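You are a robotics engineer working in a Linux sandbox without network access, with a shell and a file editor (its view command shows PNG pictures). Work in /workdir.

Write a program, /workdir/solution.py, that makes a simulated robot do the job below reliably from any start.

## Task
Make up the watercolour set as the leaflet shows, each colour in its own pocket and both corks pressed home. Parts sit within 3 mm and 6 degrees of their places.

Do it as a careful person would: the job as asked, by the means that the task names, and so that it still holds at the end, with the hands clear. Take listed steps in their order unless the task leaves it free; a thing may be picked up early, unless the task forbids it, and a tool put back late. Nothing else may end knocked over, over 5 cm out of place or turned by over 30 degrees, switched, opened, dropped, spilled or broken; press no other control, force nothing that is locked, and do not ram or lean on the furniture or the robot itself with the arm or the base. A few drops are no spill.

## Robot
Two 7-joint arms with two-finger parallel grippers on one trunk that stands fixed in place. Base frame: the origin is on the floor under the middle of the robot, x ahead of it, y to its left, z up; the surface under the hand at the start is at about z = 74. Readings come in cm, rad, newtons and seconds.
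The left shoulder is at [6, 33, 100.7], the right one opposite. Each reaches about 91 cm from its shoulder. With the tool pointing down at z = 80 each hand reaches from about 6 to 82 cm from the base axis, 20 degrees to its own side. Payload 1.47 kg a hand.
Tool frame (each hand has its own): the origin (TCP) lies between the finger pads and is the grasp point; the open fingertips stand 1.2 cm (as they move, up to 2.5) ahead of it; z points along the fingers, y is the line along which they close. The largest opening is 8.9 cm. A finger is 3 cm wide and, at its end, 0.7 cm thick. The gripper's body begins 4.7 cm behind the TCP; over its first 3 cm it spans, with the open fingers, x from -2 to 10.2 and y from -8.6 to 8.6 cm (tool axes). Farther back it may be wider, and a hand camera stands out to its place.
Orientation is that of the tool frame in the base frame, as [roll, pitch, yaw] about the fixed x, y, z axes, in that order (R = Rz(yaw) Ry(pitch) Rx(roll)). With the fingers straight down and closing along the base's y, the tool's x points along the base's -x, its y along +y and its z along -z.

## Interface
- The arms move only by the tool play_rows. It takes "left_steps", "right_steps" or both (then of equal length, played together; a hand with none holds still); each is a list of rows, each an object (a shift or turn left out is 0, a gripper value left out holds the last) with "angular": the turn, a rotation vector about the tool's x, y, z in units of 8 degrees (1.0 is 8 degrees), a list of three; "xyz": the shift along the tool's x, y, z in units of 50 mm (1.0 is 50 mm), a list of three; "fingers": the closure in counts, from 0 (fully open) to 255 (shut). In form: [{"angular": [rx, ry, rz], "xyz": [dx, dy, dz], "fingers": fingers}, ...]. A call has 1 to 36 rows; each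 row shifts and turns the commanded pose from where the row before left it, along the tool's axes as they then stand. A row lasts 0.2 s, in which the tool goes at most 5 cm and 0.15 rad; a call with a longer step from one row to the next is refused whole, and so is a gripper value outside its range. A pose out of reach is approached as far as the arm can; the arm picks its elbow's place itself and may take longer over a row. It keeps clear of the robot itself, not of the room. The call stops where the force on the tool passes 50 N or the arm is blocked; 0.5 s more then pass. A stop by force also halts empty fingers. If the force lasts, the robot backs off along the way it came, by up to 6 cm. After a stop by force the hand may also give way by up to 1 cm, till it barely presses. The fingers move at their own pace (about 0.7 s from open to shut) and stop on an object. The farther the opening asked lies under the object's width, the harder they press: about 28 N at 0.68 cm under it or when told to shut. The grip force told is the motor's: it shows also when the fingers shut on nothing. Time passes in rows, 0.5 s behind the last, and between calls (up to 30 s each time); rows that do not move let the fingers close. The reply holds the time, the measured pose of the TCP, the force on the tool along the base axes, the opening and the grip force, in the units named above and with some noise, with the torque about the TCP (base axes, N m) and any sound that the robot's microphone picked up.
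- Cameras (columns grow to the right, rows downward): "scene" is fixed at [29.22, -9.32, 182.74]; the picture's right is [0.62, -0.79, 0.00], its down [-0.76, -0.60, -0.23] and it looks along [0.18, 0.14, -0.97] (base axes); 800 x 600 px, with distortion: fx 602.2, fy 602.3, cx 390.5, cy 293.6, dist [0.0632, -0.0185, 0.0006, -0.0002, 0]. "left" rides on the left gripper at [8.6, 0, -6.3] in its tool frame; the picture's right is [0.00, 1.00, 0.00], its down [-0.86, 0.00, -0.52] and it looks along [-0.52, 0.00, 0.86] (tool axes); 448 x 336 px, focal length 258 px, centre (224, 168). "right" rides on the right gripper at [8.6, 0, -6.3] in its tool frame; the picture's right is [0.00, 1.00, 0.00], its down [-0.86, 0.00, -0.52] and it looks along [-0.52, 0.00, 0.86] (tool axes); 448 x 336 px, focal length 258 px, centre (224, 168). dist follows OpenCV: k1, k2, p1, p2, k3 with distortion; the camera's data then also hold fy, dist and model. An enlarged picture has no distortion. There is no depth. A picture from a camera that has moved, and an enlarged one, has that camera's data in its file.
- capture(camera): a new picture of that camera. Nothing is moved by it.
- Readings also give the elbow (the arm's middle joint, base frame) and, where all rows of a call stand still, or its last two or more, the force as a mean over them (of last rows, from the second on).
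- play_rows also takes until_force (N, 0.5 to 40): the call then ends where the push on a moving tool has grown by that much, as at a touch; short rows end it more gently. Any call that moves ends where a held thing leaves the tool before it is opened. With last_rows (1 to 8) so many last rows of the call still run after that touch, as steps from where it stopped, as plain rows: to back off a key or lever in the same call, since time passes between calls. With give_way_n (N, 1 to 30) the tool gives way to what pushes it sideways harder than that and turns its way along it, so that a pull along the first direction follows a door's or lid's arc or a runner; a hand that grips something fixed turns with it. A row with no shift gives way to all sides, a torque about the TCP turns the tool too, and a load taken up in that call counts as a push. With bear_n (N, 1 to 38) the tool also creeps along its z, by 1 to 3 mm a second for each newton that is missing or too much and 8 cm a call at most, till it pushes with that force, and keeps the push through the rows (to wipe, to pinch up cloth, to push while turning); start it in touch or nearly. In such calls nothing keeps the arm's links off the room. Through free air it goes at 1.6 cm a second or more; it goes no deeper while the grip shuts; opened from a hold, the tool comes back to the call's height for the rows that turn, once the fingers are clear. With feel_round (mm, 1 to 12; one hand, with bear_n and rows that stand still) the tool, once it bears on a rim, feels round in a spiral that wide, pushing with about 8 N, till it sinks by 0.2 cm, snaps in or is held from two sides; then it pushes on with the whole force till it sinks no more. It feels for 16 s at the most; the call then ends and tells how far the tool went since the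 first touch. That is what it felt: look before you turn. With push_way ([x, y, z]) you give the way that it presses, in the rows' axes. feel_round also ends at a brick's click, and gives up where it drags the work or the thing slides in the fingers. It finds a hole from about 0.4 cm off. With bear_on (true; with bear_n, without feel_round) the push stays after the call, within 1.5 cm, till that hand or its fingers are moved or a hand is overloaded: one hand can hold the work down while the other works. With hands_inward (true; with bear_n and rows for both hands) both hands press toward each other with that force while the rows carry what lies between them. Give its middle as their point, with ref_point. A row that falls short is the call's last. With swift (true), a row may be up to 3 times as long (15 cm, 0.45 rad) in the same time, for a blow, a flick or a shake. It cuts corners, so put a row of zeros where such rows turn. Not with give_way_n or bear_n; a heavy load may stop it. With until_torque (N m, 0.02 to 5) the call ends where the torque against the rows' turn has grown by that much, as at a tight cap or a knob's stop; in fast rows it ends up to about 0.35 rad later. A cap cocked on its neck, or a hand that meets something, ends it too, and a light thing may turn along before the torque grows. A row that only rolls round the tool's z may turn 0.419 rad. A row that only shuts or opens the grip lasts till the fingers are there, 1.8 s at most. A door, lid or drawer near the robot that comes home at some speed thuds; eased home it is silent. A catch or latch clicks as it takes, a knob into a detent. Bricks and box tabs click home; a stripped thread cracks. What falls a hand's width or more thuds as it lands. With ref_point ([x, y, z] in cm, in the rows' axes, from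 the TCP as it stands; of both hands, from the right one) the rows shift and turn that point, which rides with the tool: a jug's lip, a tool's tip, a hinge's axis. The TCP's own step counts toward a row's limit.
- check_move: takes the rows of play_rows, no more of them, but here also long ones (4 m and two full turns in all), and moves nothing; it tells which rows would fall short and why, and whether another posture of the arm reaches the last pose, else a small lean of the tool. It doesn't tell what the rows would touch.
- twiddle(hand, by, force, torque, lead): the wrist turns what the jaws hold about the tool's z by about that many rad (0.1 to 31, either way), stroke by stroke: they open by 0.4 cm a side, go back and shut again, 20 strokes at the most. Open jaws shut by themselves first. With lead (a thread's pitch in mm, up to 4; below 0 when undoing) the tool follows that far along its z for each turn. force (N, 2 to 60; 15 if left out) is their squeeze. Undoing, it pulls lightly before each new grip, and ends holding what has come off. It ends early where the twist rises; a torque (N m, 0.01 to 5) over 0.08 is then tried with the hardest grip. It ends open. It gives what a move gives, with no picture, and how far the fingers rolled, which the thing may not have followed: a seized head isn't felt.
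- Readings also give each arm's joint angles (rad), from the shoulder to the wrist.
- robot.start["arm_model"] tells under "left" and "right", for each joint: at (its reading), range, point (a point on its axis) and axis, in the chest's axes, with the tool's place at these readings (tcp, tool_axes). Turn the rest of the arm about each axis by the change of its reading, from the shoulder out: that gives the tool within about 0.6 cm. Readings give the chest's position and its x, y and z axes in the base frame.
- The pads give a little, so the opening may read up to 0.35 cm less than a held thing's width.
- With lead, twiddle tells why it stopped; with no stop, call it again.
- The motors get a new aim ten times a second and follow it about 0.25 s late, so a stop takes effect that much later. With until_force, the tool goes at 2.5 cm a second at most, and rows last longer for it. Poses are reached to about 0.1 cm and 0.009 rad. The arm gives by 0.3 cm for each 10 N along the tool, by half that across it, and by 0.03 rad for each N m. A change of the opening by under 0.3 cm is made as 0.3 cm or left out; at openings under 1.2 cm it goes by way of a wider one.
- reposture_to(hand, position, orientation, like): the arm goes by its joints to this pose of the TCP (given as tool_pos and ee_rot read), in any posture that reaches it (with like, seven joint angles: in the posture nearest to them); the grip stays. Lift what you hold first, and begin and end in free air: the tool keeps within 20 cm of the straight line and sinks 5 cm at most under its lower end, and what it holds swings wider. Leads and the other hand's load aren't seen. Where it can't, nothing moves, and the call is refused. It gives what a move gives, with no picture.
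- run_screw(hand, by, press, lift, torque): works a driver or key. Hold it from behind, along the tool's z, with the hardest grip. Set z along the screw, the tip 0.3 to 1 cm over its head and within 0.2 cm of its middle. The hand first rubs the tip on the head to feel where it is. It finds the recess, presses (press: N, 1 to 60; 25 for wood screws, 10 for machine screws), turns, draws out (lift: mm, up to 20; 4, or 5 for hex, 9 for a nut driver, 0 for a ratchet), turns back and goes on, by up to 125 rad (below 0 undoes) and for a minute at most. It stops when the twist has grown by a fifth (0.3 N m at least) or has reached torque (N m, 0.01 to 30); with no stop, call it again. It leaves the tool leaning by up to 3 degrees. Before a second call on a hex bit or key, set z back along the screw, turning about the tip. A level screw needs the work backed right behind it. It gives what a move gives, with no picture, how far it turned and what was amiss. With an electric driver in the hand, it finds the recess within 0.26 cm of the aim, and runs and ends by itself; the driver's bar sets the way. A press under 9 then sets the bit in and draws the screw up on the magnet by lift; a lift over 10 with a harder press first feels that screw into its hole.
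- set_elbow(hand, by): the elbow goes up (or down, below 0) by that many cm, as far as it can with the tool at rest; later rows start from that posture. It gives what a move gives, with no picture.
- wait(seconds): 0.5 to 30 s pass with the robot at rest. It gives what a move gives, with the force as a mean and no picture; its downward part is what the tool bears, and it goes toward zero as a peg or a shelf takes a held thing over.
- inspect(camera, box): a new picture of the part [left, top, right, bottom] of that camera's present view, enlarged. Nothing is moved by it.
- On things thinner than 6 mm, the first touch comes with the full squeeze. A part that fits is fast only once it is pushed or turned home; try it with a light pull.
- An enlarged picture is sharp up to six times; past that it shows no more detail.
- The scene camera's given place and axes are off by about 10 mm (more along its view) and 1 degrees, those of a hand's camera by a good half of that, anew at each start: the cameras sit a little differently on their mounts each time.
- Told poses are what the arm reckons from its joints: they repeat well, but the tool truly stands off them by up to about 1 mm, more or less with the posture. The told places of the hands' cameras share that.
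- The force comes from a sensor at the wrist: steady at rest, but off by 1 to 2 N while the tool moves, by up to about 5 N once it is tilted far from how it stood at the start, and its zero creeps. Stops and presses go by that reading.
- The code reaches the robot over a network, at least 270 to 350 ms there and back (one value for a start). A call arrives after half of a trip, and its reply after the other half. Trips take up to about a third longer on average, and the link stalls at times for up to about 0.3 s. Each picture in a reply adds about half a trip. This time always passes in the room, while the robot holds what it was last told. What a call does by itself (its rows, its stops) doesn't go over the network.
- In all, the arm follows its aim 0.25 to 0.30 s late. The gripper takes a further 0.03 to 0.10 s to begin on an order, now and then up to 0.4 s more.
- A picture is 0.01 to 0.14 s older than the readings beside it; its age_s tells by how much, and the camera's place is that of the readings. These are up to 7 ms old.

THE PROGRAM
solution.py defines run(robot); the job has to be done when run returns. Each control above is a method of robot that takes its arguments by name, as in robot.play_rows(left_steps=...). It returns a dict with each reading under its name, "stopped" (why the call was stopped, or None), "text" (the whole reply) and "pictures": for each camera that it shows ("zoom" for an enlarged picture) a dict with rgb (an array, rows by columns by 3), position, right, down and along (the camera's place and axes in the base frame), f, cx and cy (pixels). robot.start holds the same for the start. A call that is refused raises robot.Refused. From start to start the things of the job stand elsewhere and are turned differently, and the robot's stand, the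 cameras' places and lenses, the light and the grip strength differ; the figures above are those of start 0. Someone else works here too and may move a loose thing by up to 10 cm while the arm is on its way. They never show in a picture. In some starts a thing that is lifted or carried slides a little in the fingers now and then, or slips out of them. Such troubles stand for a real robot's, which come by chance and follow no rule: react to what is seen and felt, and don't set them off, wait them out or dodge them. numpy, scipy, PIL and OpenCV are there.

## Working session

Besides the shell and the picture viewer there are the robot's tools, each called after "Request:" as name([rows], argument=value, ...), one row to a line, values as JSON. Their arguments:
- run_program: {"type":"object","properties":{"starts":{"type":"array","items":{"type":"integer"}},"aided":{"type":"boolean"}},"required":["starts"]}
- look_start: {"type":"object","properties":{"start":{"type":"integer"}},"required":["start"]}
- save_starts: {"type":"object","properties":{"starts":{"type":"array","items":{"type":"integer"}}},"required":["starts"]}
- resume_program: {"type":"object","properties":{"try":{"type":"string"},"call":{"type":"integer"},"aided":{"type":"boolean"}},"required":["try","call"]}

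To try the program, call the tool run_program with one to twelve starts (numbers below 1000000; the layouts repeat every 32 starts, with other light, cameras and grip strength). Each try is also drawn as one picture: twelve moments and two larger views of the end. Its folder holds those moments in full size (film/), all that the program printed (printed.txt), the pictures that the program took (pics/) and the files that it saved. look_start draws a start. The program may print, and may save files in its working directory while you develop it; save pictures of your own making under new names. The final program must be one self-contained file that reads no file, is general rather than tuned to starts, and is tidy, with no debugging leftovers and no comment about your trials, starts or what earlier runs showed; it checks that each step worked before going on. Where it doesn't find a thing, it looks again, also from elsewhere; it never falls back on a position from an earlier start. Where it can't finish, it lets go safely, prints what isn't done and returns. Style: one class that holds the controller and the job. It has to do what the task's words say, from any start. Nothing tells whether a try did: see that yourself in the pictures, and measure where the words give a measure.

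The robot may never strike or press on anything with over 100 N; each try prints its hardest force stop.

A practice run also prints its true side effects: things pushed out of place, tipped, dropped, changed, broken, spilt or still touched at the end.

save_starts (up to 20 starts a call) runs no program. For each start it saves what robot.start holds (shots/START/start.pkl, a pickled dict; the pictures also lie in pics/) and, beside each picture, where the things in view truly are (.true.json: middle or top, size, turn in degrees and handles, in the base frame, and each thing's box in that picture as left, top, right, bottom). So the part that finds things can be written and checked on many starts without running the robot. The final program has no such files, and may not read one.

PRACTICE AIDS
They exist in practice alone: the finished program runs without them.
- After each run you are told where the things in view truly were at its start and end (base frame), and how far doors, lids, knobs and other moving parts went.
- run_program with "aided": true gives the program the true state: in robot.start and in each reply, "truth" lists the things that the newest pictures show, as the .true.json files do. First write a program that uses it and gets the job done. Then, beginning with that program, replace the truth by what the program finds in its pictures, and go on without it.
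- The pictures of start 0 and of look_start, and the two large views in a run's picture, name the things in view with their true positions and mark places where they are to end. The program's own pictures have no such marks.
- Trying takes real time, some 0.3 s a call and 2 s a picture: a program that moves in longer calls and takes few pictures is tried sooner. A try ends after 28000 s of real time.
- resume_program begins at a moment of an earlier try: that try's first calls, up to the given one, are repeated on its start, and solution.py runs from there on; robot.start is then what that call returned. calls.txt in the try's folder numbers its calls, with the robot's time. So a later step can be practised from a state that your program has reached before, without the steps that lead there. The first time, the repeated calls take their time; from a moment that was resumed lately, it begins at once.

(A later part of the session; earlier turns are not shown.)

```bash
cd /workdir && cat src/40_motion.py src/50_vision.py
```

```text
    # ------------------------------------------------------------------ moving

    def call(self, control, **arguments):
        reply = getattr(self.robot, control)(**arguments)
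        self.readings.update(reply)
        return reply

    def told_pose(self, hand):
        turn = Rotation.from_euler("xyz", self.readings[hand + "_ee_rot"]).as_rotvec()
        return self.pose(self.readings[hand + "_tool_pos"] + self.bias[hand], turn)

    def opening(self, hand):
        return self.readings[hand + "_opening"]

    @staticmethod
    def fingertip(opening):
        """How far the fingertips stand ahead of the TCP at this opening."""
        return np.sqrt(5.5 ** 2 - (opening / 2 - 0.9) ** 2) - 3.0

    @staticmethod
    def counts(opening):
        return int(np.clip(round(255 * (1 - opening / 8.9)), 0, 255))

    @staticmethod
    def between(stances, step, turn):
        """The way through these stances in steps of at most step cm and turn rad, without the first."""
        way = []
        for a, b in itertools.pairwise(np.array(stances, float)):
            count = int(max(np.linalg.norm((b - a)[:3]) / step, np.linalg.norm((b - a)[3:]) / turn)) + 1
            way += list(np.linspace(a, b, count + 1)[1:])
        return way

    def play(self, hand, poses, opening=None, give=0.4, **options):
        """Plays one row for each pose. Tells whether the call ran through and the tool got within give."""
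        for first in range(0, len(poses), 36):
            chain = [self.command[hand]] + poses[first:first + 36]
            rows = []
            for before, after in itertools.pairwise(chain):
                step = np.linalg.inv(before) @ after
                turn = Rotation.from_matrix(step[:3, :3]).as_rotvec(degrees=True)
                rows.append({"xyz": (step[:3, 3] / 5).tolist(), "angular": (turn / 8).tolist()})
            if opening is not None:
                rows[0]["fingers"] = self.counts(opening)
            stopped = self.call("play_rows", **{hand + "_steps": rows}, **options)["stopped"]
            told = self.told_pose(hand)
            if stopped or np.linalg.norm(told[:3, 3] - chain[-1][:3, 3]) > give:
                self.resume_from(hand, told, chain, "until_force" in options and "as was asked" in str(stopped))
                return False
            self.command[hand] = chain[-1]
        return True

    def resume_from(self, hand, told, chain, on_line):
        """After a call that ended early, takes the commanded pose to be where the tool got."""
        place, way = told[:3, 3], (chain[-1] - chain[0])[:3, 3]
        if on_line:
            place = chain[0][:3, 3] + way * ((place - chain[0][:3, 3]) @ way) / (way @ way)
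        if np.linalg.norm(chain[0][:3, :3] - chain[-1][:3, :3]) < 0.001:
            self.stance[hand] = np.r_[place, self.stance[hand][3:]]
            self.command[hand] = self.pose(place - chain[0][:3, 3]) @ chain[0]
        else:
            outward = self.outward(hand, place)
            heading = outward + self.wrap(np.arctan2(told[0, 1], -told[1, 1]) - outward)
            self.stance[hand], self.command[hand] = np.r_[place, heading, np.arcsin(told[2, 0])], told

    def move(self, hand, *stances, step=4.0, **options):
        """Moves the tool in straight lines through these stances."""
        way = self.between([self.stance[hand], *stances], step, 0.13)
        if not self.play(hand, [self.tool_pose(stance) for stance in way], **options):
            return False
        self.stance[hand] = way[-1]
        return True

    def shift(self, hand, by, **options):
        return self.move(hand, self.stance[hand] + np.r_[by, 0, 0], **options)

    def grip(self, hand, opening):
        self.call("play_rows", **{hand + "_steps": [{"fingers": self.counts(opening)}]})

    def touch_down(self, hand, depth, force):
        """Lowers the tool gently by up to depth. Tells whether it met something."""
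        return not self.shift(hand, -depth * UP, step=0.12, until_force=force)

    def joint_frames(self, hand, angles):
        """The tool's pose and a point on each joint's axis at these joint angles."""
        model = self.robot.start["arm_model"][hand]
        frame, points = self.pose(self.robot.start["chest position"]), []
        for axis, point, reading, angle in zip(model["axis"], model["point"], model["at"], angles):
            points.append(self.apply(frame, point))
            turn = self.pose(turn=np.multiply(axis, angle - reading))
            frame = frame @ self.pose(point) @ turn @ self.pose(np.negative(point))
        tool = self.pose(model["tcp"])
        tool[:3, :3] = np.transpose(model["tool_axes"])
        return frame @ tool, points

    def shoulder(self, hand):
        return np.add(self.robot.start["chest position"], self.robot.start["arm_model"][hand]["point"][0])

    def home(self, hand):
        return np.array([50.0, 48.0 * SIDE[hand], 108.0, 0.0, 0.0])

    def take_posture(self, hand, swing):
        """Takes the arm home by its joints, with the elbow swung outward by so much from straight up."""
        goal = self.tool_pose(self.home(hand))

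        def misfit(angles):
            tool, points = self.joint_frames(hand, angles)
            arm, elbow = points[4] - points[0], points[3] - points[0]
            outward = np.cross(UP, arm) * SIDE[hand]
            upward = np.cross(arm, outward) * SIDE[hand] / np.linalg.norm(arm)
            swung = np.arctan2(elbow @ outward, elbow @ upward)
            return np.r_[tool[:3, 3] - goal[:3, 3], 10 * (tool - goal)[:3, :3].ravel(), 10 * (swung - swing)]

        like = least_squares(misfit, [-1.5, 0.6, 1.6, 1.7, -0.5, 1.4, 0.3]).x
        try:
            self.call("reposture_to", hand=hand, position=goal[:3, 3].tolist(), like=like.tolist(),
                      orientation=Rotation.from_matrix(goal[:3, :3]).as_euler("xyz").tolist())
        except self.robot.Refused:
            return False
        self.command[hand], self.stance[hand] = goal, self.home(hand)
        return True

    def get_ready(self, hand):
        """Lifts the tool well clear of everything and takes it home, in a posture that leaves all joints room."""
        start = self.told_pose(hand)
        self.command[hand], self.stance[hand] = start, np.array([45, 40 * SIDE[hand], 110, 0, 0.0])
        corners = [(*start[:3, 3], 0, 0), (*start[:2, 3], 110, 0, 0), self.stance[hand]]
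        self.play(hand, [self.pose(s[:3] - start[:3, 3]) @ start for s in self.between(corners, 4.0, 1.0)])
        for swing in (0.6, 0.3, 0.6, 0.8, 0.6, 0.15, 0.6):
            if self.take_posture(hand, swing) and swing == 0.6:
                return
        self.move(hand, self.home(hand))

    def use(self, hand):
        """Makes this the hand that is out over the table (None: neither); the other goes home."""
        if self.hand not in (None, hand):
            other = self.hand
            if not self.travel(other, self.home(other)) or self.readings[other + "_joint angles"][1] < 0.2:
                self.get_ready(other)
        self.hand = hand

    def travel(self, hand, goal, opening=None):
        """Takes the tool to a stance along a way that keeps it and its load clear of everything."""
        way = self.find_way(hand, self.stance[hand], np.array(goal), max(self.opening(hand), opening or 0))
        return way is not None and self.move(hand, *way, opening=opening, step=3.0 if self.held else 4.5)

    def look(self, hand, at=None):
        """A picture from the hand's camera; with at, enlarged to just take in these points."""
        if at is None:
            view = self.as_view(hand, self.call("capture", camera=hand)["pictures"][hand])
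            self.bias[hand] += 0.3 * (view["tool"] - self.told_pose(hand))[:3, 3]
            off = (view["tool"] - self.command[hand])[:3, 3]
            off -= 0.6 * np.clip(off, -0.08, 0.08)
            self.command[hand] = self.pose(off) @ self.command[hand]
            self.stance[hand] = self.stance[hand] + np.r_[off, 0, 0]
            return view
        lens = self.robot.start["pictures"][hand]
        local = self.apply(np.linalg.inv(self.told_pose(hand) @ MOUNT @ self.mount_error[hand]), at)
        pixels = local[:, :2] / local[:, 2:] * lens["f"] + (lens["cx"], lens["cy"])
        size = np.array(lens["rgb"].shape[1::-1])
        half = size * min(0.5, ((np.ptp(pixels, axis=0) / 2 + 16) / size).max())
        middle = np.clip((pixels.min(0) + pixels.max(0)) / 2, half, size - half)
        box = np.r_[middle - half, middle + half].round().astype(int).tolist()
        return self.as_view(hand, self.call("inspect", camera=hand, box=box)["pictures"]["zoom"])

    # ------------------------------------------------------------------ measuring in pictures

    def as_view(self, hand, picture):
        """A hand camera's picture, ready for measuring."""
        told = np.eye(4)
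        told[:3, :3] = Rotation.from_matrix(np.c_[picture["right"], picture["down"], picture["along"]]).as_matrix()
        told[:3, 3] = picture["position"]
        lens = np.array([[picture["f"], 0, picture["cx"] - 0.5], [0, picture["f"], picture["cy"] - 0.5], [0, 0, 1]])
        view = {"hand": hand, "told": told, "lens": lens, "tool": told @ np.linalg.inv(MOUNT),
                "image": cv2.GaussianBlur(picture["rgb"].astype(np.float32), (0, 0), 0.7),
                "free": np.ones(picture["rgb"].shape[:2], np.uint8)}
        half, tip = self.opening(hand) / 2, self.fingertip(self.opening(hand))
        for sign in (-1, 1):
            corners = [(x, sign * (half + y), z) for x in (-1.7, 1.7)
                       for y, z in ((-0.1, tip + 0.1), (0.9, tip + 0.1), (1.6, tip - 1.5), (2.6, -3), (-0.1, -3))]
            self.hide(view, self.apply(view["tool"], corners))
        return view

    def camera(self, view):
        return view["told"] @ self.mount_error[view["hand"]]

    def project(self, view, points):
        local = self.apply(np.linalg.inv(self.camera(view)), points)
        return (local / np.maximum(local[..., 2:], 0.5) @ view["lens"].T)[..., :2]

    def hide(self, view, points):
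        """Rules out the part of the picture that a body with these corners covers."""
        pixels = np.clip(self.project(view, points), -4000, 4000).round().astype(np.int32)
        cv2.fillConvexPoly(view["free"], cv2.convexHull(pixels), 0)

    @staticmethod
    def sample(image, pixels):
        grid = pixels.reshape(-1, pixels.shape[-2], 2).astype(np.float32)
        values = cv2.remap(image, grid, None, cv2.INTER_LINEAR)
        return values.reshape(pixels.shape[:-1] + image.shape[2:])

    def shown(self, view, points):
        """Which of these points the picture shows."""
        return self.sample(view["free"], self.project(view, points)) > 0

    def from_above(self, view, centre, half, z, scale):
        """The level z round centre as seen from straight above (x along rows), and where it is valid."""
        n = int(half / scale)
        plane = np.array([[scale, 0, centre[0] - n * scale], [0, scale, centre[1] - n * scale], [0, 0, z], [0, 0, 1]])
        warp = view["lens"] @ np.linalg.inv(self.camera(view))[:3] @ plane
        size, flags = (2 * n + 1, 2 * n + 1), cv2.INTER_LINEAR | cv2.WARP_INVERSE_MAP
        cols, rows = np.meshgrid(np.arange(size[0]), np.arange(size[1]))
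        depth = warp[2, 0] * cols + warp[2, 1] * rows + warp[2, 2]
        valid = cv2.warpPerspective(view["free"], warp, size, flags=flags) * (depth > 1)
        image = cv2.warpPerspective(view["image"], warp, size, flags=flags)
        return image, cv2.erode(valid, np.ones((5, 5), np.uint8)), plane

    @staticmethod
    def edge_fields(image, blur, faint):
        """Cosine and sine of twice the edges' normal angle; they fade where the slope is under faint."""
        image = cv2.GaussianBlur(np.log(image + 25), (0, 0), blur)
        gx, gy = cv2.Sobel(image, -1, 1, 0) / 8, cv2.Sobel(image, -1, 0, 1) / 8
        power = (gx * gx + gy * gy).sum(2) + faint ** 2
        return (gx * gx - gy * gy).sum(2) / power, (2 * gx * gy).sum(2) / power

    def match(self, view, kind, centre, reach, foot, least, near_yaw=None):
        """Upright poses within reach of centre at which the picture's edges run like this kind's."""
        edges, scale = self.top_edges(kind), 0.3 if kind == "block" else 0.15
        size = int(np.linalg.norm(edges[:, :2], axis=1).max() / scale) + 2
        image, valid, plane = self.from_above(view, centre, reach + (size + 3) * scale, foot + BODY[kind][3], scale)
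        fields = [field * valid for field in self.edge_fields(image, 0.7, 0.035)]
        period, count = {"pan": (np.pi, 18), "holder": (np.pi / 2, 12), "block": (2 * np.pi, 120)}.get(kind, (0, 1))
        best = np.zeros(valid.shape, np.float32)
        turns = np.zeros_like(best)
        turn = period / count
        for yaw in np.arange(count) * turn if near_yaw is None else near_yaw + turn * np.arange(-1, 2):
            cells = (self.apply(self.upright(0, 0, 0, yaw), edges[:, :3])[:, :2] / scale).round().astype(int) + size
            doubled = 2 * (np.arctan2(edges[:, 4], edges[:, 3]) + yaw)
            score = 0
            for field, weights in zip(fields, (np.cos(doubled), np.sin(doubled))):
                kernel = np.zeros((2 * size + 1, 2 * size + 1), np.float32)
                np.add.at(kernel, (cells[:, 1], cells[:, 0]), -weights / len(edges))
                score = score + cv2.filter2D(field, -1, kernel, borderType=cv2.BORDER_CONSTANT)
            turns[score > best] = yaw
            best = np.maximum(best, score)
        peaks = (best > least) & (best == cv2.dilate(best, np.ones((size, size), np.uint8)))
        found = []
        for row, col in zip(*np.nonzero(peaks)):
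            x, y = (plane @ (col, row, 1))[:2]
            if np.hypot(x - centre[0], y - centre[1]) <= reach:
                found.append((float(best[row, col]), self.upright(x, y, foot, turns[row, col])))
        return sorted(found, key=lambda item: -item[0])

    def normals(self, view, pose, edges):
        """Where these edge points lie in the picture, and their normals there."""
        pixels = self.project(view, self.apply(pose, edges[:, :3]))
        along = self.project(view, self.apply(pose, edges[:, :3] + 0.01 * edges[:, 3:])) - pixels
        return pixels, along[:, ::-1] * (1, -1) / (np.linalg.norm(along, axis=1, keepdims=True) + 1e-9)

    def agreement(self, view, fields, pose, edges, slides):
        """How well the picture's edge fields run along these edges, for each shift of their pose."""
        x, y = self.normals(view, pose, edges)[1].T
        pixels = self.project(view, self.apply(pose, edges[:, :3]) + slides[:, None])
        return np.einsum("ijk,jk->i", self.sample(fields, pixels), np.c_[x * x - y * y, 2 * x * y]) / len(edges)

    def trace(self, view, pose, edges, span):
        """Looks across each edge point, span pixels either way, for the picture's edge.

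        Gives the points that have one, where it lies, its normals, and how many points were in view.
        """
        pixels, normal = self.normals(view, pose, edges)
        along = normal[:, ::-1] * (1, -1)
        steps = np.arange(-span - 1, span + 1.01, 0.5)
        line = pixels[:, None] + steps[:, None] * normal[:, None]
        profile = sum(self.sample(view["image"], line + k * along[:, None]) for k in (-1, 0, 1)) / 3
        slope = np.linalg.norm(profile[:, 2:] - profile[:, :-2], axis=2)
        before, here, after, steps = slope[:, :-2], slope[:, 1:-1], slope[:, 2:], steps[2:-2]
        merit = here * (here >= before) * (here >= after) * np.exp(-0.5 * (steps / span) ** 2)
        pick = (np.arange(len(edges)), merit.argmax(1))
        shift = steps[pick[1]] + 0.25 * (before - after)[pick] / np.minimum((before - 2 * here + after)[pick], -1e-6)
        in_view = self.sample(view["free"], line).all(1)
        good = in_view & (merit[pick] > 1 + 0.012 * profile.mean((1, 2)))
        return edges[good, :3], (pixels + shift[:, None] * normal)[good], normal[good], in_view.sum()

    def refine(self, view, pose, edges, freedom, spans, tolerance=1.0):
        """Fits a pose to the picture's edges, held to the given one by freedom (cm and rad, own axes).

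        Gives the pose, the share of the edge points in view that it explains, and these points.
        """
        freedom, change, traced, share = np.array(freedom, float), np.zeros(6), None, 0.0

        def moved(x):
            return pose @ self.pose(x[:3] * freedom[:3], x[3:] * freedom[3:])

        def misfit(x):
            return ((self.project(view, self.apply(moved(x), traced[0])) - traced[1]) * traced[2]).sum(1)

        for span in spans:
            *traced, in_view = self.trace(view, moved(change), edges, span)
            if len(traced[0]) < 12:
                return pose, 0.0, None
            width = max(0.5, span / 4)
            for _ in range(4):
                error = misfit(change)
                slopes = np.stack([(misfit(change + step) - error) / 1e-3 for step in np.eye(6) * 1e-3], 1)
                weighted = slopes.T / (1 + (error / width) ** 2)
                change -= np.linalg.solve(weighted @ slopes + np.eye(6), weighted @ error + change)
            near = abs(misfit(change)) < tolerance
            share = near.sum() / in_view
        return moved(change), share, [item[near] for item in traced]

    def colour(self, view, pose, points):
        """The median colour at these points of a thing, as a share of the table's colour."""
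        values = self.sample(view["image"], self.project(view, self.apply(pose, points[:, :3])))
        return np.median(values, 0) / self.table_colour[view["hand"]]
```

```bash
cd /workdir && cat src/60_find.py src/70_plan.py
```

```text
    # ------------------------------------------------------------------ finding things

    @staticmethod
    def kind(name):
        return PARTS[name][0] if name in PARTS else name

    @staticmethod
    def label(name):
        """The name under which a thing is seen: the corks are alike."""
        return "cork" if name in CORKED else name

    def tint(self, colour):
        """Hue in degrees, saturation and lightness of a colour given as a share of the table's."""
        red, green, blue = np.moveaxis(np.log(colour + 0.1), -1, 0)
        a, b = red - green + 0.12, green - blue + 0.15
        return np.degrees(np.arctan2(b, a)), np.hypot(a, b), (red + green + blue) / 3

    def recognise(self, view, kind, pose):
        """The label that the colours at this pose speak for, or None."""
        top = BODY[kind][3]
        radii = {"pan": (0.6, 0), "jar": (1.58, 0.7), "cork": (1.0, 2.4), "dish": (2.45, 3.3),
                 "holder": (2.2, 0.3), "block": (1.0, 1.2)}[kind]
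        zones = [self.ring(radius, top) if radius else self.rectangle(1.21, 1.71, top) for radius in radii]
        first, second = (self.tint(self.colour(view, pose, zone)) for zone in zones)
        if kind == "cork" and second[1] > first[1] - 0.08:
            return None
        fits = []
        for label, (looks_like, hue, *bounds) in LOOKS.items():
            off = 20.0 if hue is None else abs(self.wrap(first[0] - hue, 360))
            values = (first[1], first[2], second[2] - first[2])
            if looks_like == kind and off < 24 and all(low <= v <= high for v, (low, high) in zip(values, bounds)):
                fits.append((off, label))
        return min(fits)[1] if fits else None

    def sight(self, view, kind, centre, reach, foot=TABLE, near_yaw=None):
        """The things of this kind that stand within reach of centre, the clearest first."""
        found, versions = [], [view]
        if kind == "pan":       # pale paint differs from its white rim in colour more than in lightness
            versions.append(dict(view, image=2 * view["image"] - 1.6 * view["image"].mean(2, keepdims=True)))
        for score, pose in self.match(view, kind, centre, reach, foot, 0.3 if kind == "block" else 0.42, near_yaw)[:40]:
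            if self.recognise(view, kind, pose) is None:
                continue
            large = kind == "block"
            freedom = (0.5, 0.5, 1.0, 0.02, 0.02, 0.05) if large else (0.5, 0.5, 0.02, 0.001, 0.001, 0.2)
            pixel = np.linalg.norm(self.camera(view)[:3, 3] - pose[:3, 3]) / view["lens"][0, 0]
            spans = (6, 4, 3, 2) if large else (max(3, round(0.25 / pixel)), 3, 3, 2)
            tolerance = max(1.0, 0.1 / pixel) if kind in ("jar", "cork", "holder") else 1.0
            fits = [self.refine(v, pose, self.top_edges(kind), freedom, spans, tolerance) for v in versions]
            pose, share, traced = max(fits, key=lambda fit: fit[1])
            label = self.recognise(view, kind, pose)
            if label and share > (0.35 if score > 0.7 else 0.5):
                found.append({"label": label, "pose": pose, "merit": score * max(share, 0.5), "view": view,
                              "traced": traced})
        return sorted(found, key=lambda sighting: -sighting["merit"])

    def over_block(self, points, margin=0.0):
        return (abs(self.apply(np.linalg.inv(self.block), points)[..., :2]) < np.add(BODY["block"][:2], margin)).all(-1)

    def is_print(self, sighting):
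        """Whether a sighting lies on the leaflet's picture or on the block rather than on the table."""
        kind, view = LOOKS[sighting["label"]][0], sighting["view"]
        top = self.apply(sighting["pose"], (0, 0, BODY[kind][3]))
        ray = np.linspace(top, self.camera(view)[:3, 3], 60)
        if self.leaflet is not None and self.leaflet_distance(ray).min() < 0:
            return True
        return kind != "block" and self.over_block(top, 0.5)

    def scan(self, view, centre, reach, kinds=("pan", "jar", "cork", "dish", "holder")):
        sightings = [s for kind in kinds for s in self.sight(view, kind, centre, reach)]
        return [s for s in sightings if s["merit"] > 0.3 and not self.is_print(s)]

    def cluster(self, sightings, labels, apart):
        """For each wanted label the group of sightings, at one spot, that speaks for it most."""
        groups = []
        for sighting in sorted(sightings, key=lambda s: -s["merit"]):
            for group in groups:
                if group[0]["label"] == sighting["label"] and self.gap(group[0]["pose"], sighting["pose"]) < apart:
                    group.append(sighting)
                    break
            else:
                groups.append([sighting])
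        labels, chosen = list(labels), []
        for group in sorted(groups, key=lambda g: -sum(s["merit"] ** 2 for s in g)):
            taken = any(self.gap(group[0]["pose"], other[0]["pose"]) < 2.5 for other in chosen)
            if group[0]["label"] in labels and not taken:
                labels.remove(group[0]["label"])
                chosen.append(group)
        return chosen

    @staticmethod
    def gap(a, b):
        return np.linalg.norm(a[:2, 3] - b[:2, 3])

    def level(self, pose, foot=TABLE):
        return self.upright(*pose[:2, 3], foot, self.yaw(pose))

    def view_stance(self, target, distance, heading, tilt):
        """The stance from which the camera has the target in the middle of its picture."""
        turn = self.tool_pose((0, 0, 0, heading, tilt)) @ MOUNT
        return np.r_[np.array(target) - turn[:3, 2] * distance - turn[:3, 3], heading, tilt]

    def find_leaflet(self, views):
        """The pose of the leaflet's lower edge (x leads under the board) that the pictures bear out best."""
        def on_board(ys, zs, shade):
            return [(z * LEAFLET_LEAN, y, z, shade) for y in ys for z in zs]

        across = np.linspace(-19, 19, 11)
        pattern = np.array(
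            on_board(across, (0.9,), 1) + on_board((-19.3, -1, 1, 19.3), (2.5, 4.5, 6.5, 8.5), 1)
            + on_board((-18, -15, -12), (10, 13), 1) + on_board((-16, -13, -10, -7, -4), (2.5, 4.5, 6.5), -1.5)
            + on_board((5, 8, 11, 14), (3.5, 5, 6.5), -1.5) + on_board((-22.5, 22.5), (1, 4, 7, 10), -0.2)
            + [(x, y, 0, -0.2) for x in (-1, -3) for y in across])
        blues = [cv2.GaussianBlur(np.log(view["image"][..., 2] + 15), (0, 0), 2.5) for view in views]

        def best(xs, ys, yaws):
            spots = np.array(list(itertools.product(xs, ys, [TABLE])), np.float32)
            options = []
            for yaw in yaws:
                world, score = spots[:, None] + self.apply(self.upright(0, 0, 0, yaw), pattern[:, :3]), 0
                for view, blue in zip(views, blues):
                    pixels = self.project(view, world)
                    seen = self.sample(view["free"], pixels)
                    count = seen.sum(1, keepdims=True) + 1e-6
                    a, b = (seen * (v - (seen * v).sum(1, keepdims=True) / count)
                            for v in (self.sample(blue, pixels), pattern[:, 3]))
                    fit = (a * b).sum(1) / np.sqrt(((a * a).sum(1) + 0.5) * ((b * b).sum(1) + 0.5))
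                    score = score + fit ** 3 * count[:, 0] / len(pattern)
                options.append((score.max(), *spots[score.argmax(), :2], yaw))
            return max(options)

        score, x, y, yaw = best(np.arange(60, 105, 1.0), np.arange(-40, 41, 2.0), np.radians(np.arange(-24, 25, 4)))
        near = np.linspace(-1, 1, 9)
        score, x, y, yaw = best(x + near, y + 2 * near, yaw + 0.07 * near)
        return self.upright(x, y, TABLE, yaw) if score > 0.6 else None

    def calibrate(self, hand, groups):
        """Finds how the hand's camera truly sits, from things that it saw from several sides."""
        groups = [[s for s in group if s["view"]["hand"] == hand] for group in groups]
        groups = [group for group in groups if len(group) > 1]
        columns = [[] for _ in range(6)]
        for index, group in enumerate(groups):
            kind = LOOKS[group[0]["label"]][0]
            for s in group:
                points, pixels, normals = s["traced"]
                turn = self.yaw(s["pose"]) - self.yaw(group[0]["pose"])
                turn -= self.wrap(turn, {"pan": np.pi, "holder": np.pi / 2, "block": 2 * np.pi}.get(kind, 1e-6))
                lens, count = s["view"]["lens"], len(points)
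                values = (self.apply(self.upright(0, 0, 0, turn), points), (pixels - lens[:2, 2]) / lens[0, 0],
                          normals * lens[0, 0], [index] * count, [np.linalg.inv(s["view"]["told"])] * count,
                          [0.6 if kind == "block" else 1.0] * count)
                for column, value in zip(columns, values):
                    column.extend(value)
        if len(groups) < 2:
            return
        points, rays, normals, owner, inverse, weight = map(np.array, columns)

        def misfit(x):
            px, py, yaw = x[7:].reshape(-1, 3)[owner].T
            c, s = np.cos(yaw), np.sin(yaw)
            world = np.c_[px + c * points[:, 0] - s * points[:, 1], py + s * points[:, 0] + c * points[:, 1],
                          TABLE + x[6] + points[:, 2], 0 * c + 1]
            local = self.apply(np.linalg.inv(self.pose(x[:3], x[3:6])), np.einsum("nij,nj->ni", inverse, world)[:, :3])
            error = ((local[:, :2] / local[:, 2:] - rays) * normals).sum(1) * weight
            return np.r_[error, x[:3], x[3:6] * 50, x[6] * 10, x[9::3] - start[9::3]]

        start = np.r_[np.zeros(7), np.ravel([(*g[0]["pose"][:2, 3], self.yaw(g[0]["pose"])) for g in groups])]
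        x = start
        for width in (3.0, 0.5):
            x = least_squares(misfit, x, loss="cauchy", f_scale=width, x_scale="jac", max_nfev=25).x
        self.mount_error[hand] = self.pose(x[:3], x[3:6])

    def survey_views(self, hand, spots):
        """Pictures of the table from high up; each spot is x, y (to the hand's own side), heading and tilt."""
        self.use(hand)
        views = []
        for x, y, distance, heading, tilt in spots:
            side = SIDE[hand]
            stance = self.view_stance((x, y * side, TABLE), distance, np.radians(heading) * side, np.radians(tilt))
            if self.travel(hand, stance, opening=8.9):
                views.append(self.look(hand))
        return views

    def aim_point(self, view):
        camera = self.camera(view)
        return camera[:3, 3] + camera[:3, 2] * (TABLE - camera[2, 3]) / camera[2, 2]

    def survey(self):
        """Finds the block, the leaflet and the parts, and calibrates both hand cameras on them."""
        high = ((52, 40, 44, 0, 31), (73, 36, 44, 0, 38), (71, 8, 44, 0, 38), (50, 10, 44, 0, 31))
        views = []
        for hand in SIDE:
            views += self.survey_views(hand, high)
            patches = [self.from_above(view, (58, 10 * SIDE[hand]), 20, TABLE, 0.5) for view in views[-len(high):]]
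            self.table_colour[hand] = np.median(np.vstack([image[valid > 0] for image, valid, _ in patches]), 0)
        self.leaflet = self.find_leaflet([view for view in views if self.aim_point(view)[0] > 60])
        blocks = []
        for view in sorted(views, key=lambda v: abs(self.aim_point(v)[1])):
            if sum(s["merit"] > 0.35 for s in blocks) < 2:
                blocks += [s for s in self.sight(view, "block", self.aim_point(view), 30) if not self.is_print(s)]
        if not blocks:
            return
        self.block = self.level(max(blocks, key=lambda s: s["merit"])["pose"])
        labels = [self.label(name) for name in PARTS] + ["holder"]
        groups = self.cluster([s for view in views for s in self.scan(view, self.aim_point(view), 36)], labels, 3.0)
        self.take_in(groups)
        self.table_outline = cv2.convexHull(np.float32(
            [*(pose[:2, 3] for pose in self.loose.values()), *self.apply(self.block, self.hull("block"))[:, :2]]))
        for hand in reversed(SIDE):
            x, y = self.calibration_spot(hand)
            turned = [(x, y, 30, heading, tilt) for heading, tilt in ((-95, 0), (-50, 30), (0, 0), (50, 30), (95, 0))]
            for view in self.survey_views(hand, turned):
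                views.append(view)
                for group in groups:
                    label, pose = group[0]["label"], group[0]["pose"]
                    if self.shown(view, pose[None, :3, 3])[0]:
                        group += [s for s in self.sight(view, LOOKS[label][0], pose[:2, 3], 3.0)
                                  if s["label"] == label and s["merit"] > 0.4][:1]
        blocks = [s for view in views for s in self.sight(view, "block", self.block[:2, 3], 3.0,
                                                          near_yaw=self.yaw(self.block))[:1]]
        for hand in SIDE:
            self.calibrate(hand, groups + [blocks])
        for group in groups + [blocks]:
            best = max(group, key=lambda s: s["merit"])
            kind = LOOKS[best["label"]][0]
            again = self.sight(best["view"], kind, best["pose"][:2, 3], 2.5, near_yaw=self.yaw(best["pose"]))
            group[0] = again[0] if again else best
        self.block = self.level(blocks[0]["pose"])
        self.loose = {}
        self.take_in(groups)

    def calibration_spot(self, hand):
        """A spot near the block (y to the hand's own side) that the hand can look at from all sides."""
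        shoulder = self.shoulder(hand)[:2]
        out = self.block[:2, 3] - shoulder
        x, y = shoulder + out * min(1.0, 53.0 / np.linalg.norm(out))
        return x, y * SIDE[hand]

    def take_in(self, groups):
        """Enters these groups of sightings as the things that are still missing."""
        for group in groups:
            for name in (*PARTS, "holder"):
                if self.label(name) == group[0]["label"] and name not in self.loose and name not in self.placed:
                    self.loose[name] = self.level(group[0]["pose"])
                    break

    # ------------------------------------------------------------------ planning

    def seat(self, name):
        """The pose that a part has in the finished set."""
        return self.block @ self.pose(PARTS[name][1])

    def socket(self):
        return self.block @ self.pose((*PARTS["brush"][1][:2], BODY["block"][3]))

    def standing(self, name):
        """A loose part's pose; the brush stands in its holder."""
        if name == "brush" and "holder" in self.loose:
            return self.loose["holder"] @ self.pose(0.6 * UP)
        return self.loose.get(name)

    def bodies(self, without=()):
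        """Kind and pose of all that is known to stand on the table or in the block."""
        things = dict(self.loose)
        if self.block is not None:
            things.update({name: self.seat(name) for name in self.placed}, block=self.block, socket=self.socket())
        if "brush" not in self.placed and "holder" in self.loose:
            things["brush"] = self.standing("brush")
        without = (*without, self.held and self.held[0])
        return [(self.kind(name), pose) for name, pose in things.items() if name not in without]

    def body_distance(self, points, kind, pose):
        """How far the points lie beside or over a body."""
        half_x, half_y, radius, top = BODY[kind]
        local = self.apply(np.linalg.inv(pose), points)
        out = abs(local[..., :2]) - (half_x - radius, half_y - radius)
        beside = np.linalg.norm(np.maximum(out, 0), axis=-1) + np.minimum(out.max(-1), 0) - radius
        return np.maximum(beside, abs(local[..., 2] - top / 2) - top / 2)

    def leaflet_distance(self, points):
        x, y, z = np.moveaxis(self.apply(np.linalg.inv(self.leaflet), points), -1, 0)
        ahead = (z * LEAFLET_LEAN - x) / np.hypot(1, LEAFLET_LEAN)
        return np.max([ahead, abs(y) - LEAFLET_HALF, z - LEAFLET_HEIGHT, x - 20], 0)

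    def hand_points(self, opening):
        """Points on the hand's outside, each with the extra room that it is given."""
        half, tip = opening / 2, self.fingertip(opening)
        finger = [(0, tip, 0), (0.7, tip, 0), (0.75, tip - 1.2, 0), (1.35, tip - 1.6, 0), (1.5, tip - 3.8, 0.2),
                  (2.5, -2.3, 0.5), (3.6, -3.5, 0.5), (4.8, -4.8, 0.5)]
        points = [(x, sign * (half + y), z, room) for x in np.linspace(-1.5, 1.5, 5) for sign in (-1, 1)
                  for y, z, room in finger]
        boxes = [((-2.6, 0, 2.6), (-4.8, -2.4, 0, 2.4, 4.8), (-4.3,)), ((-3.7, 3.7), (-5, -2.5, 0, 2.5, 5), (-9, -13)),
                 ((-5.5,), (-3, -1, 1, 3), (-6.1, -9.9)), ((7.0, 8.7, 10.3), (-1.3, 1.3), (-4.6, -7.5)),
                 ((5.0,), (0,), (-8.2,)), ((-4.5, 4.5), (-4.5, 0, 4.5), (-18, -23, -28))]
        return np.array(points + [(*point, 0.6) for box in boxes for point in itertools.product(*box)])

    def clearance(self, stances, opening, without=(), load=()):
        """For each stance the least room round the hand and its load (points in the tool's frame)."""
        points = np.vstack([self.hand_points(opening), *(np.r_[point, 0] for point in load)])
        world = np.array([self.apply(self.tool_pose(stance), points[:, :3]) for stance in stances])
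        room = np.where(points[:, 3] > 0, world[..., 2] - TABLE, 9.0)
        for kind, pose in self.bodies(without):
            room = np.minimum(room, self.body_distance(world, kind, pose) - (0.4 if kind == "brush" else 0.0))
        if self.leaflet is not None:
            room = np.minimum(room, self.leaflet_distance(world) - 0.8)
        return (room - points[:, 3]).min(1)

    def spare_reach(self, hand, stances):
        """For each stance how much farther the arm could stretch."""
        spare = []
        for stance in stances:
            along = self.tool_pose(stance)[:3, 2]
            out = stance[:3] - 24.7 * along - self.shoulder(hand)
            lengthwise = out @ along
            spare.append(ARM_LENGTH - np.hypot(np.linalg.norm(out - lengthwise * along) - 7.6, lengthwise))
        return np.array(spare)

    def outward(self, hand, place):
        return np.arctan2(*(place[:2] - self.shoulder(hand)[:2])[::-1])

    def find_way(self, hand, start, goal, opening):
        """The lowest clear way between two stances, drawn back toward the shoulder if need be."""
        load = self.apply(self.held[1], self.hull(self.kind(self.held[0]))) if self.held else ()
        wanted = min(1.2, self.clearance([start, goal], opening, load=load).min() - 0.05)
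        spare = min(0.5, self.spare_reach(hand, [start, goal]).min() - 0.05)
        short = np.linalg.norm((goal - start)[:2]) < 3 and abs(goal[3] - start[3]) < 0.2
        lowest = max(start[2], goal[2], 0 if self.held or short else TABLE + 17.5)
        for rise, back in sorted(itertools.product(np.arange(0, 32, 2.0), (0, 3, 7, 14)), key=sum):
            corners = []
            for end in (start, goal):
                angle = self.outward(hand, end)
                corners.append(np.r_[end[:2] - back * np.array([np.cos(angle), np.sin(angle)]), lowest + rise, end[3:]])
            way = self.between([start, *corners, goal], 1.5, 0.12)
            if self.spare_reach(hand, way).min() >= spare and self.clearance(way, opening, load=load).min() >= wanted:
                return [*corners, goal]
        return None

    def grasp_stance(self, pose, grasp, heading):
        """The stance that holds a part, standing at this pose, with this grasp."""
        tilt = grasp["tilt"]
        tips = pose[:3, 3] + grasp["ahead"] * np.array([np.cos(heading), np.sin(heading), 0])
        tips[2] += grasp["height"] + 1.5 * np.sin(tilt)
        along = self.tool_pose((0, 0, 0, heading, tilt))[:3, 2]
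        return np.r_[tips - along * self.fingertip(grasp["width"]), heading, tilt]

    def grasps(self, kind, for_seat):
        """The grasps of a kind: high ones that leave it free to enter its seat, or deep ones."""
        turns = (0.0, np.pi / 2) if kind == "pan" else (None,)
        for turn, tilt in itertools.product(turns, np.radians(np.arange(0, MOST_TILT[kind] + 1 if for_seat else 55, 6))):
            height = GRIP_HEIGHT[kind] if for_seat else {"jar": 1.2, "cork": 0.6 if tilt < 0.4 else 0.3}.get(kind, 0.3)
            ahead = 2.0 * np.sin(tilt) if for_seat and kind in ("pan", "dish", "cork") else 0.0
            yield {"turn": turn, "tilt": tilt, "height": height, "ahead": ahead,
                   "width": 2 * BODY[kind][0 if turn else 1]}

    def best_heading(self, hand, name, pose, grasp, play, without, near=None):
        """Cost and heading of the best way to hold a part at this pose, with the fingers play wider."""
        outward = self.outward(hand, pose[:3, 3])
        if grasp["turn"] is None:
            offsets = np.radians(np.arange(-105, 106, 15))
        else:
            offsets = self.wrap(self.yaw(pose) + grasp["turn"] + np.array([0, np.pi]) - outward)
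        if near is not None:
            offsets = offsets[[abs(outward + offsets - near).argmin()]]
        stances = np.array([self.grasp_stance(pose, grasp, outward + offset) for offset in offsets])
        lifted = stances + np.r_[RISE[self.kind(name)] * UP, 0, 0]
        spare = np.minimum(self.spare_reach(hand, stances), self.spare_reach(hand, lifted))
        if spare.max() < 0:
            return np.inf, 0.0
        room = self.clearance(stances, grasp["width"] + play, without)
        cost = 0.3 * offsets ** 2 + 0.5 * np.maximum(3 - spare, 0) ** 2 + 6 * np.maximum(1 - room, 0) ** 2
        cost[(spare < 0) | (room < 0.1) | (abs(offsets) > 2.05)] = np.inf
        return cost.min(), outward + offsets[cost.argmin()]

    def plan_move(self, name, source, goal=None):
        """The best hand and grasp to take a part from source to its seat, or to a goal on the table."""
        kind, plans = self.kind(name), []
        under = (name, "block", CORKED.get(name), kind == "brush" and "socket") if goal is None else (name,)
        target = self.seat(name) if goal is None else goal
        for hand, grasp in itertools.product(SIDE, self.grasps(kind, goal is None)):
            put_cost, put_heading = self.best_heading(hand, name, target, grasp, 0.6, under)
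            if put_cost == np.inf:
                continue
            for play in (1.4, 0.8):
                pick_cost, heading = self.best_heading(hand, name, source, grasp, play, (name,))
                cost = put_cost + pick_cost + 12 * grasp["tilt"] ** 2 + 2 * (1.4 - play) + 0.7 * (hand != self.hand)
                plans.append({"cost": cost, "hand": hand, "grasp": grasp, "play": play, "heading": heading,
                              "put_heading": put_heading, "goal": goal})
        plan = min(plans, key=lambda p: p["cost"], default=None)
        return plan if plan and plan["cost"] < np.inf else None

    def free_spots(self, name, near):
        """Roomy spots on the table, the handiest first."""
        spots = np.array([(x, y, TABLE) for x in np.arange(36, 80, 1.5) for y in np.arange(-50, 51, 1.5)
                          if cv2.pointPolygonTest(self.table_outline, (x, y), False) >= 0])
        room = np.min([self.body_distance(spots + (pose[2, 3] - TABLE) * UP, kind, pose) - 4 * (kind == "brush")
                       for kind, pose in self.bodies((name,))], 0)
        if self.leaflet is not None:
            room = np.minimum(room, self.leaflet_distance(spots) - 3)
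        cost = np.linalg.norm(spots[:, :2] - near[:2], axis=1) + 6 * np.maximum(6.5 - room, 0)
        chosen = []
        for index in np.argsort(cost):
            if room[index] > 3.4 and len(chosen) < 12 and all(np.linalg.norm(spots[index] - c) > 4 for c in chosen):
                chosen.append(spots[index])
        return chosen

    def plan(self, name):
        """How to move a part next: into its seat, or first to a spot from which that is easier."""
        source = self.standing(name)
        direct = self.plan_move(name, source)
        if name == "brush" or (direct and direct["cost"] < 6):
            return direct
        best, least = direct, direct["cost"] if direct else np.inf
        for spot in self.free_spots(name, np.array([48.0, 0.0])):
            for yaw in (0.0, np.pi / 2) if self.kind(name) == "pan" else (0.0,):
                goal = self.upright(*spot, yaw)
                second = self.plan_move(name, goal)
                first = second and second["cost"] + 3 < least and self.plan_move(name, source, goal)
                if first and second["cost"] + 0.3 * first["cost"] + 3 < least:
                    best, least = first, second["cost"] + 0.3 * first["cost"] + 3
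        return best
```

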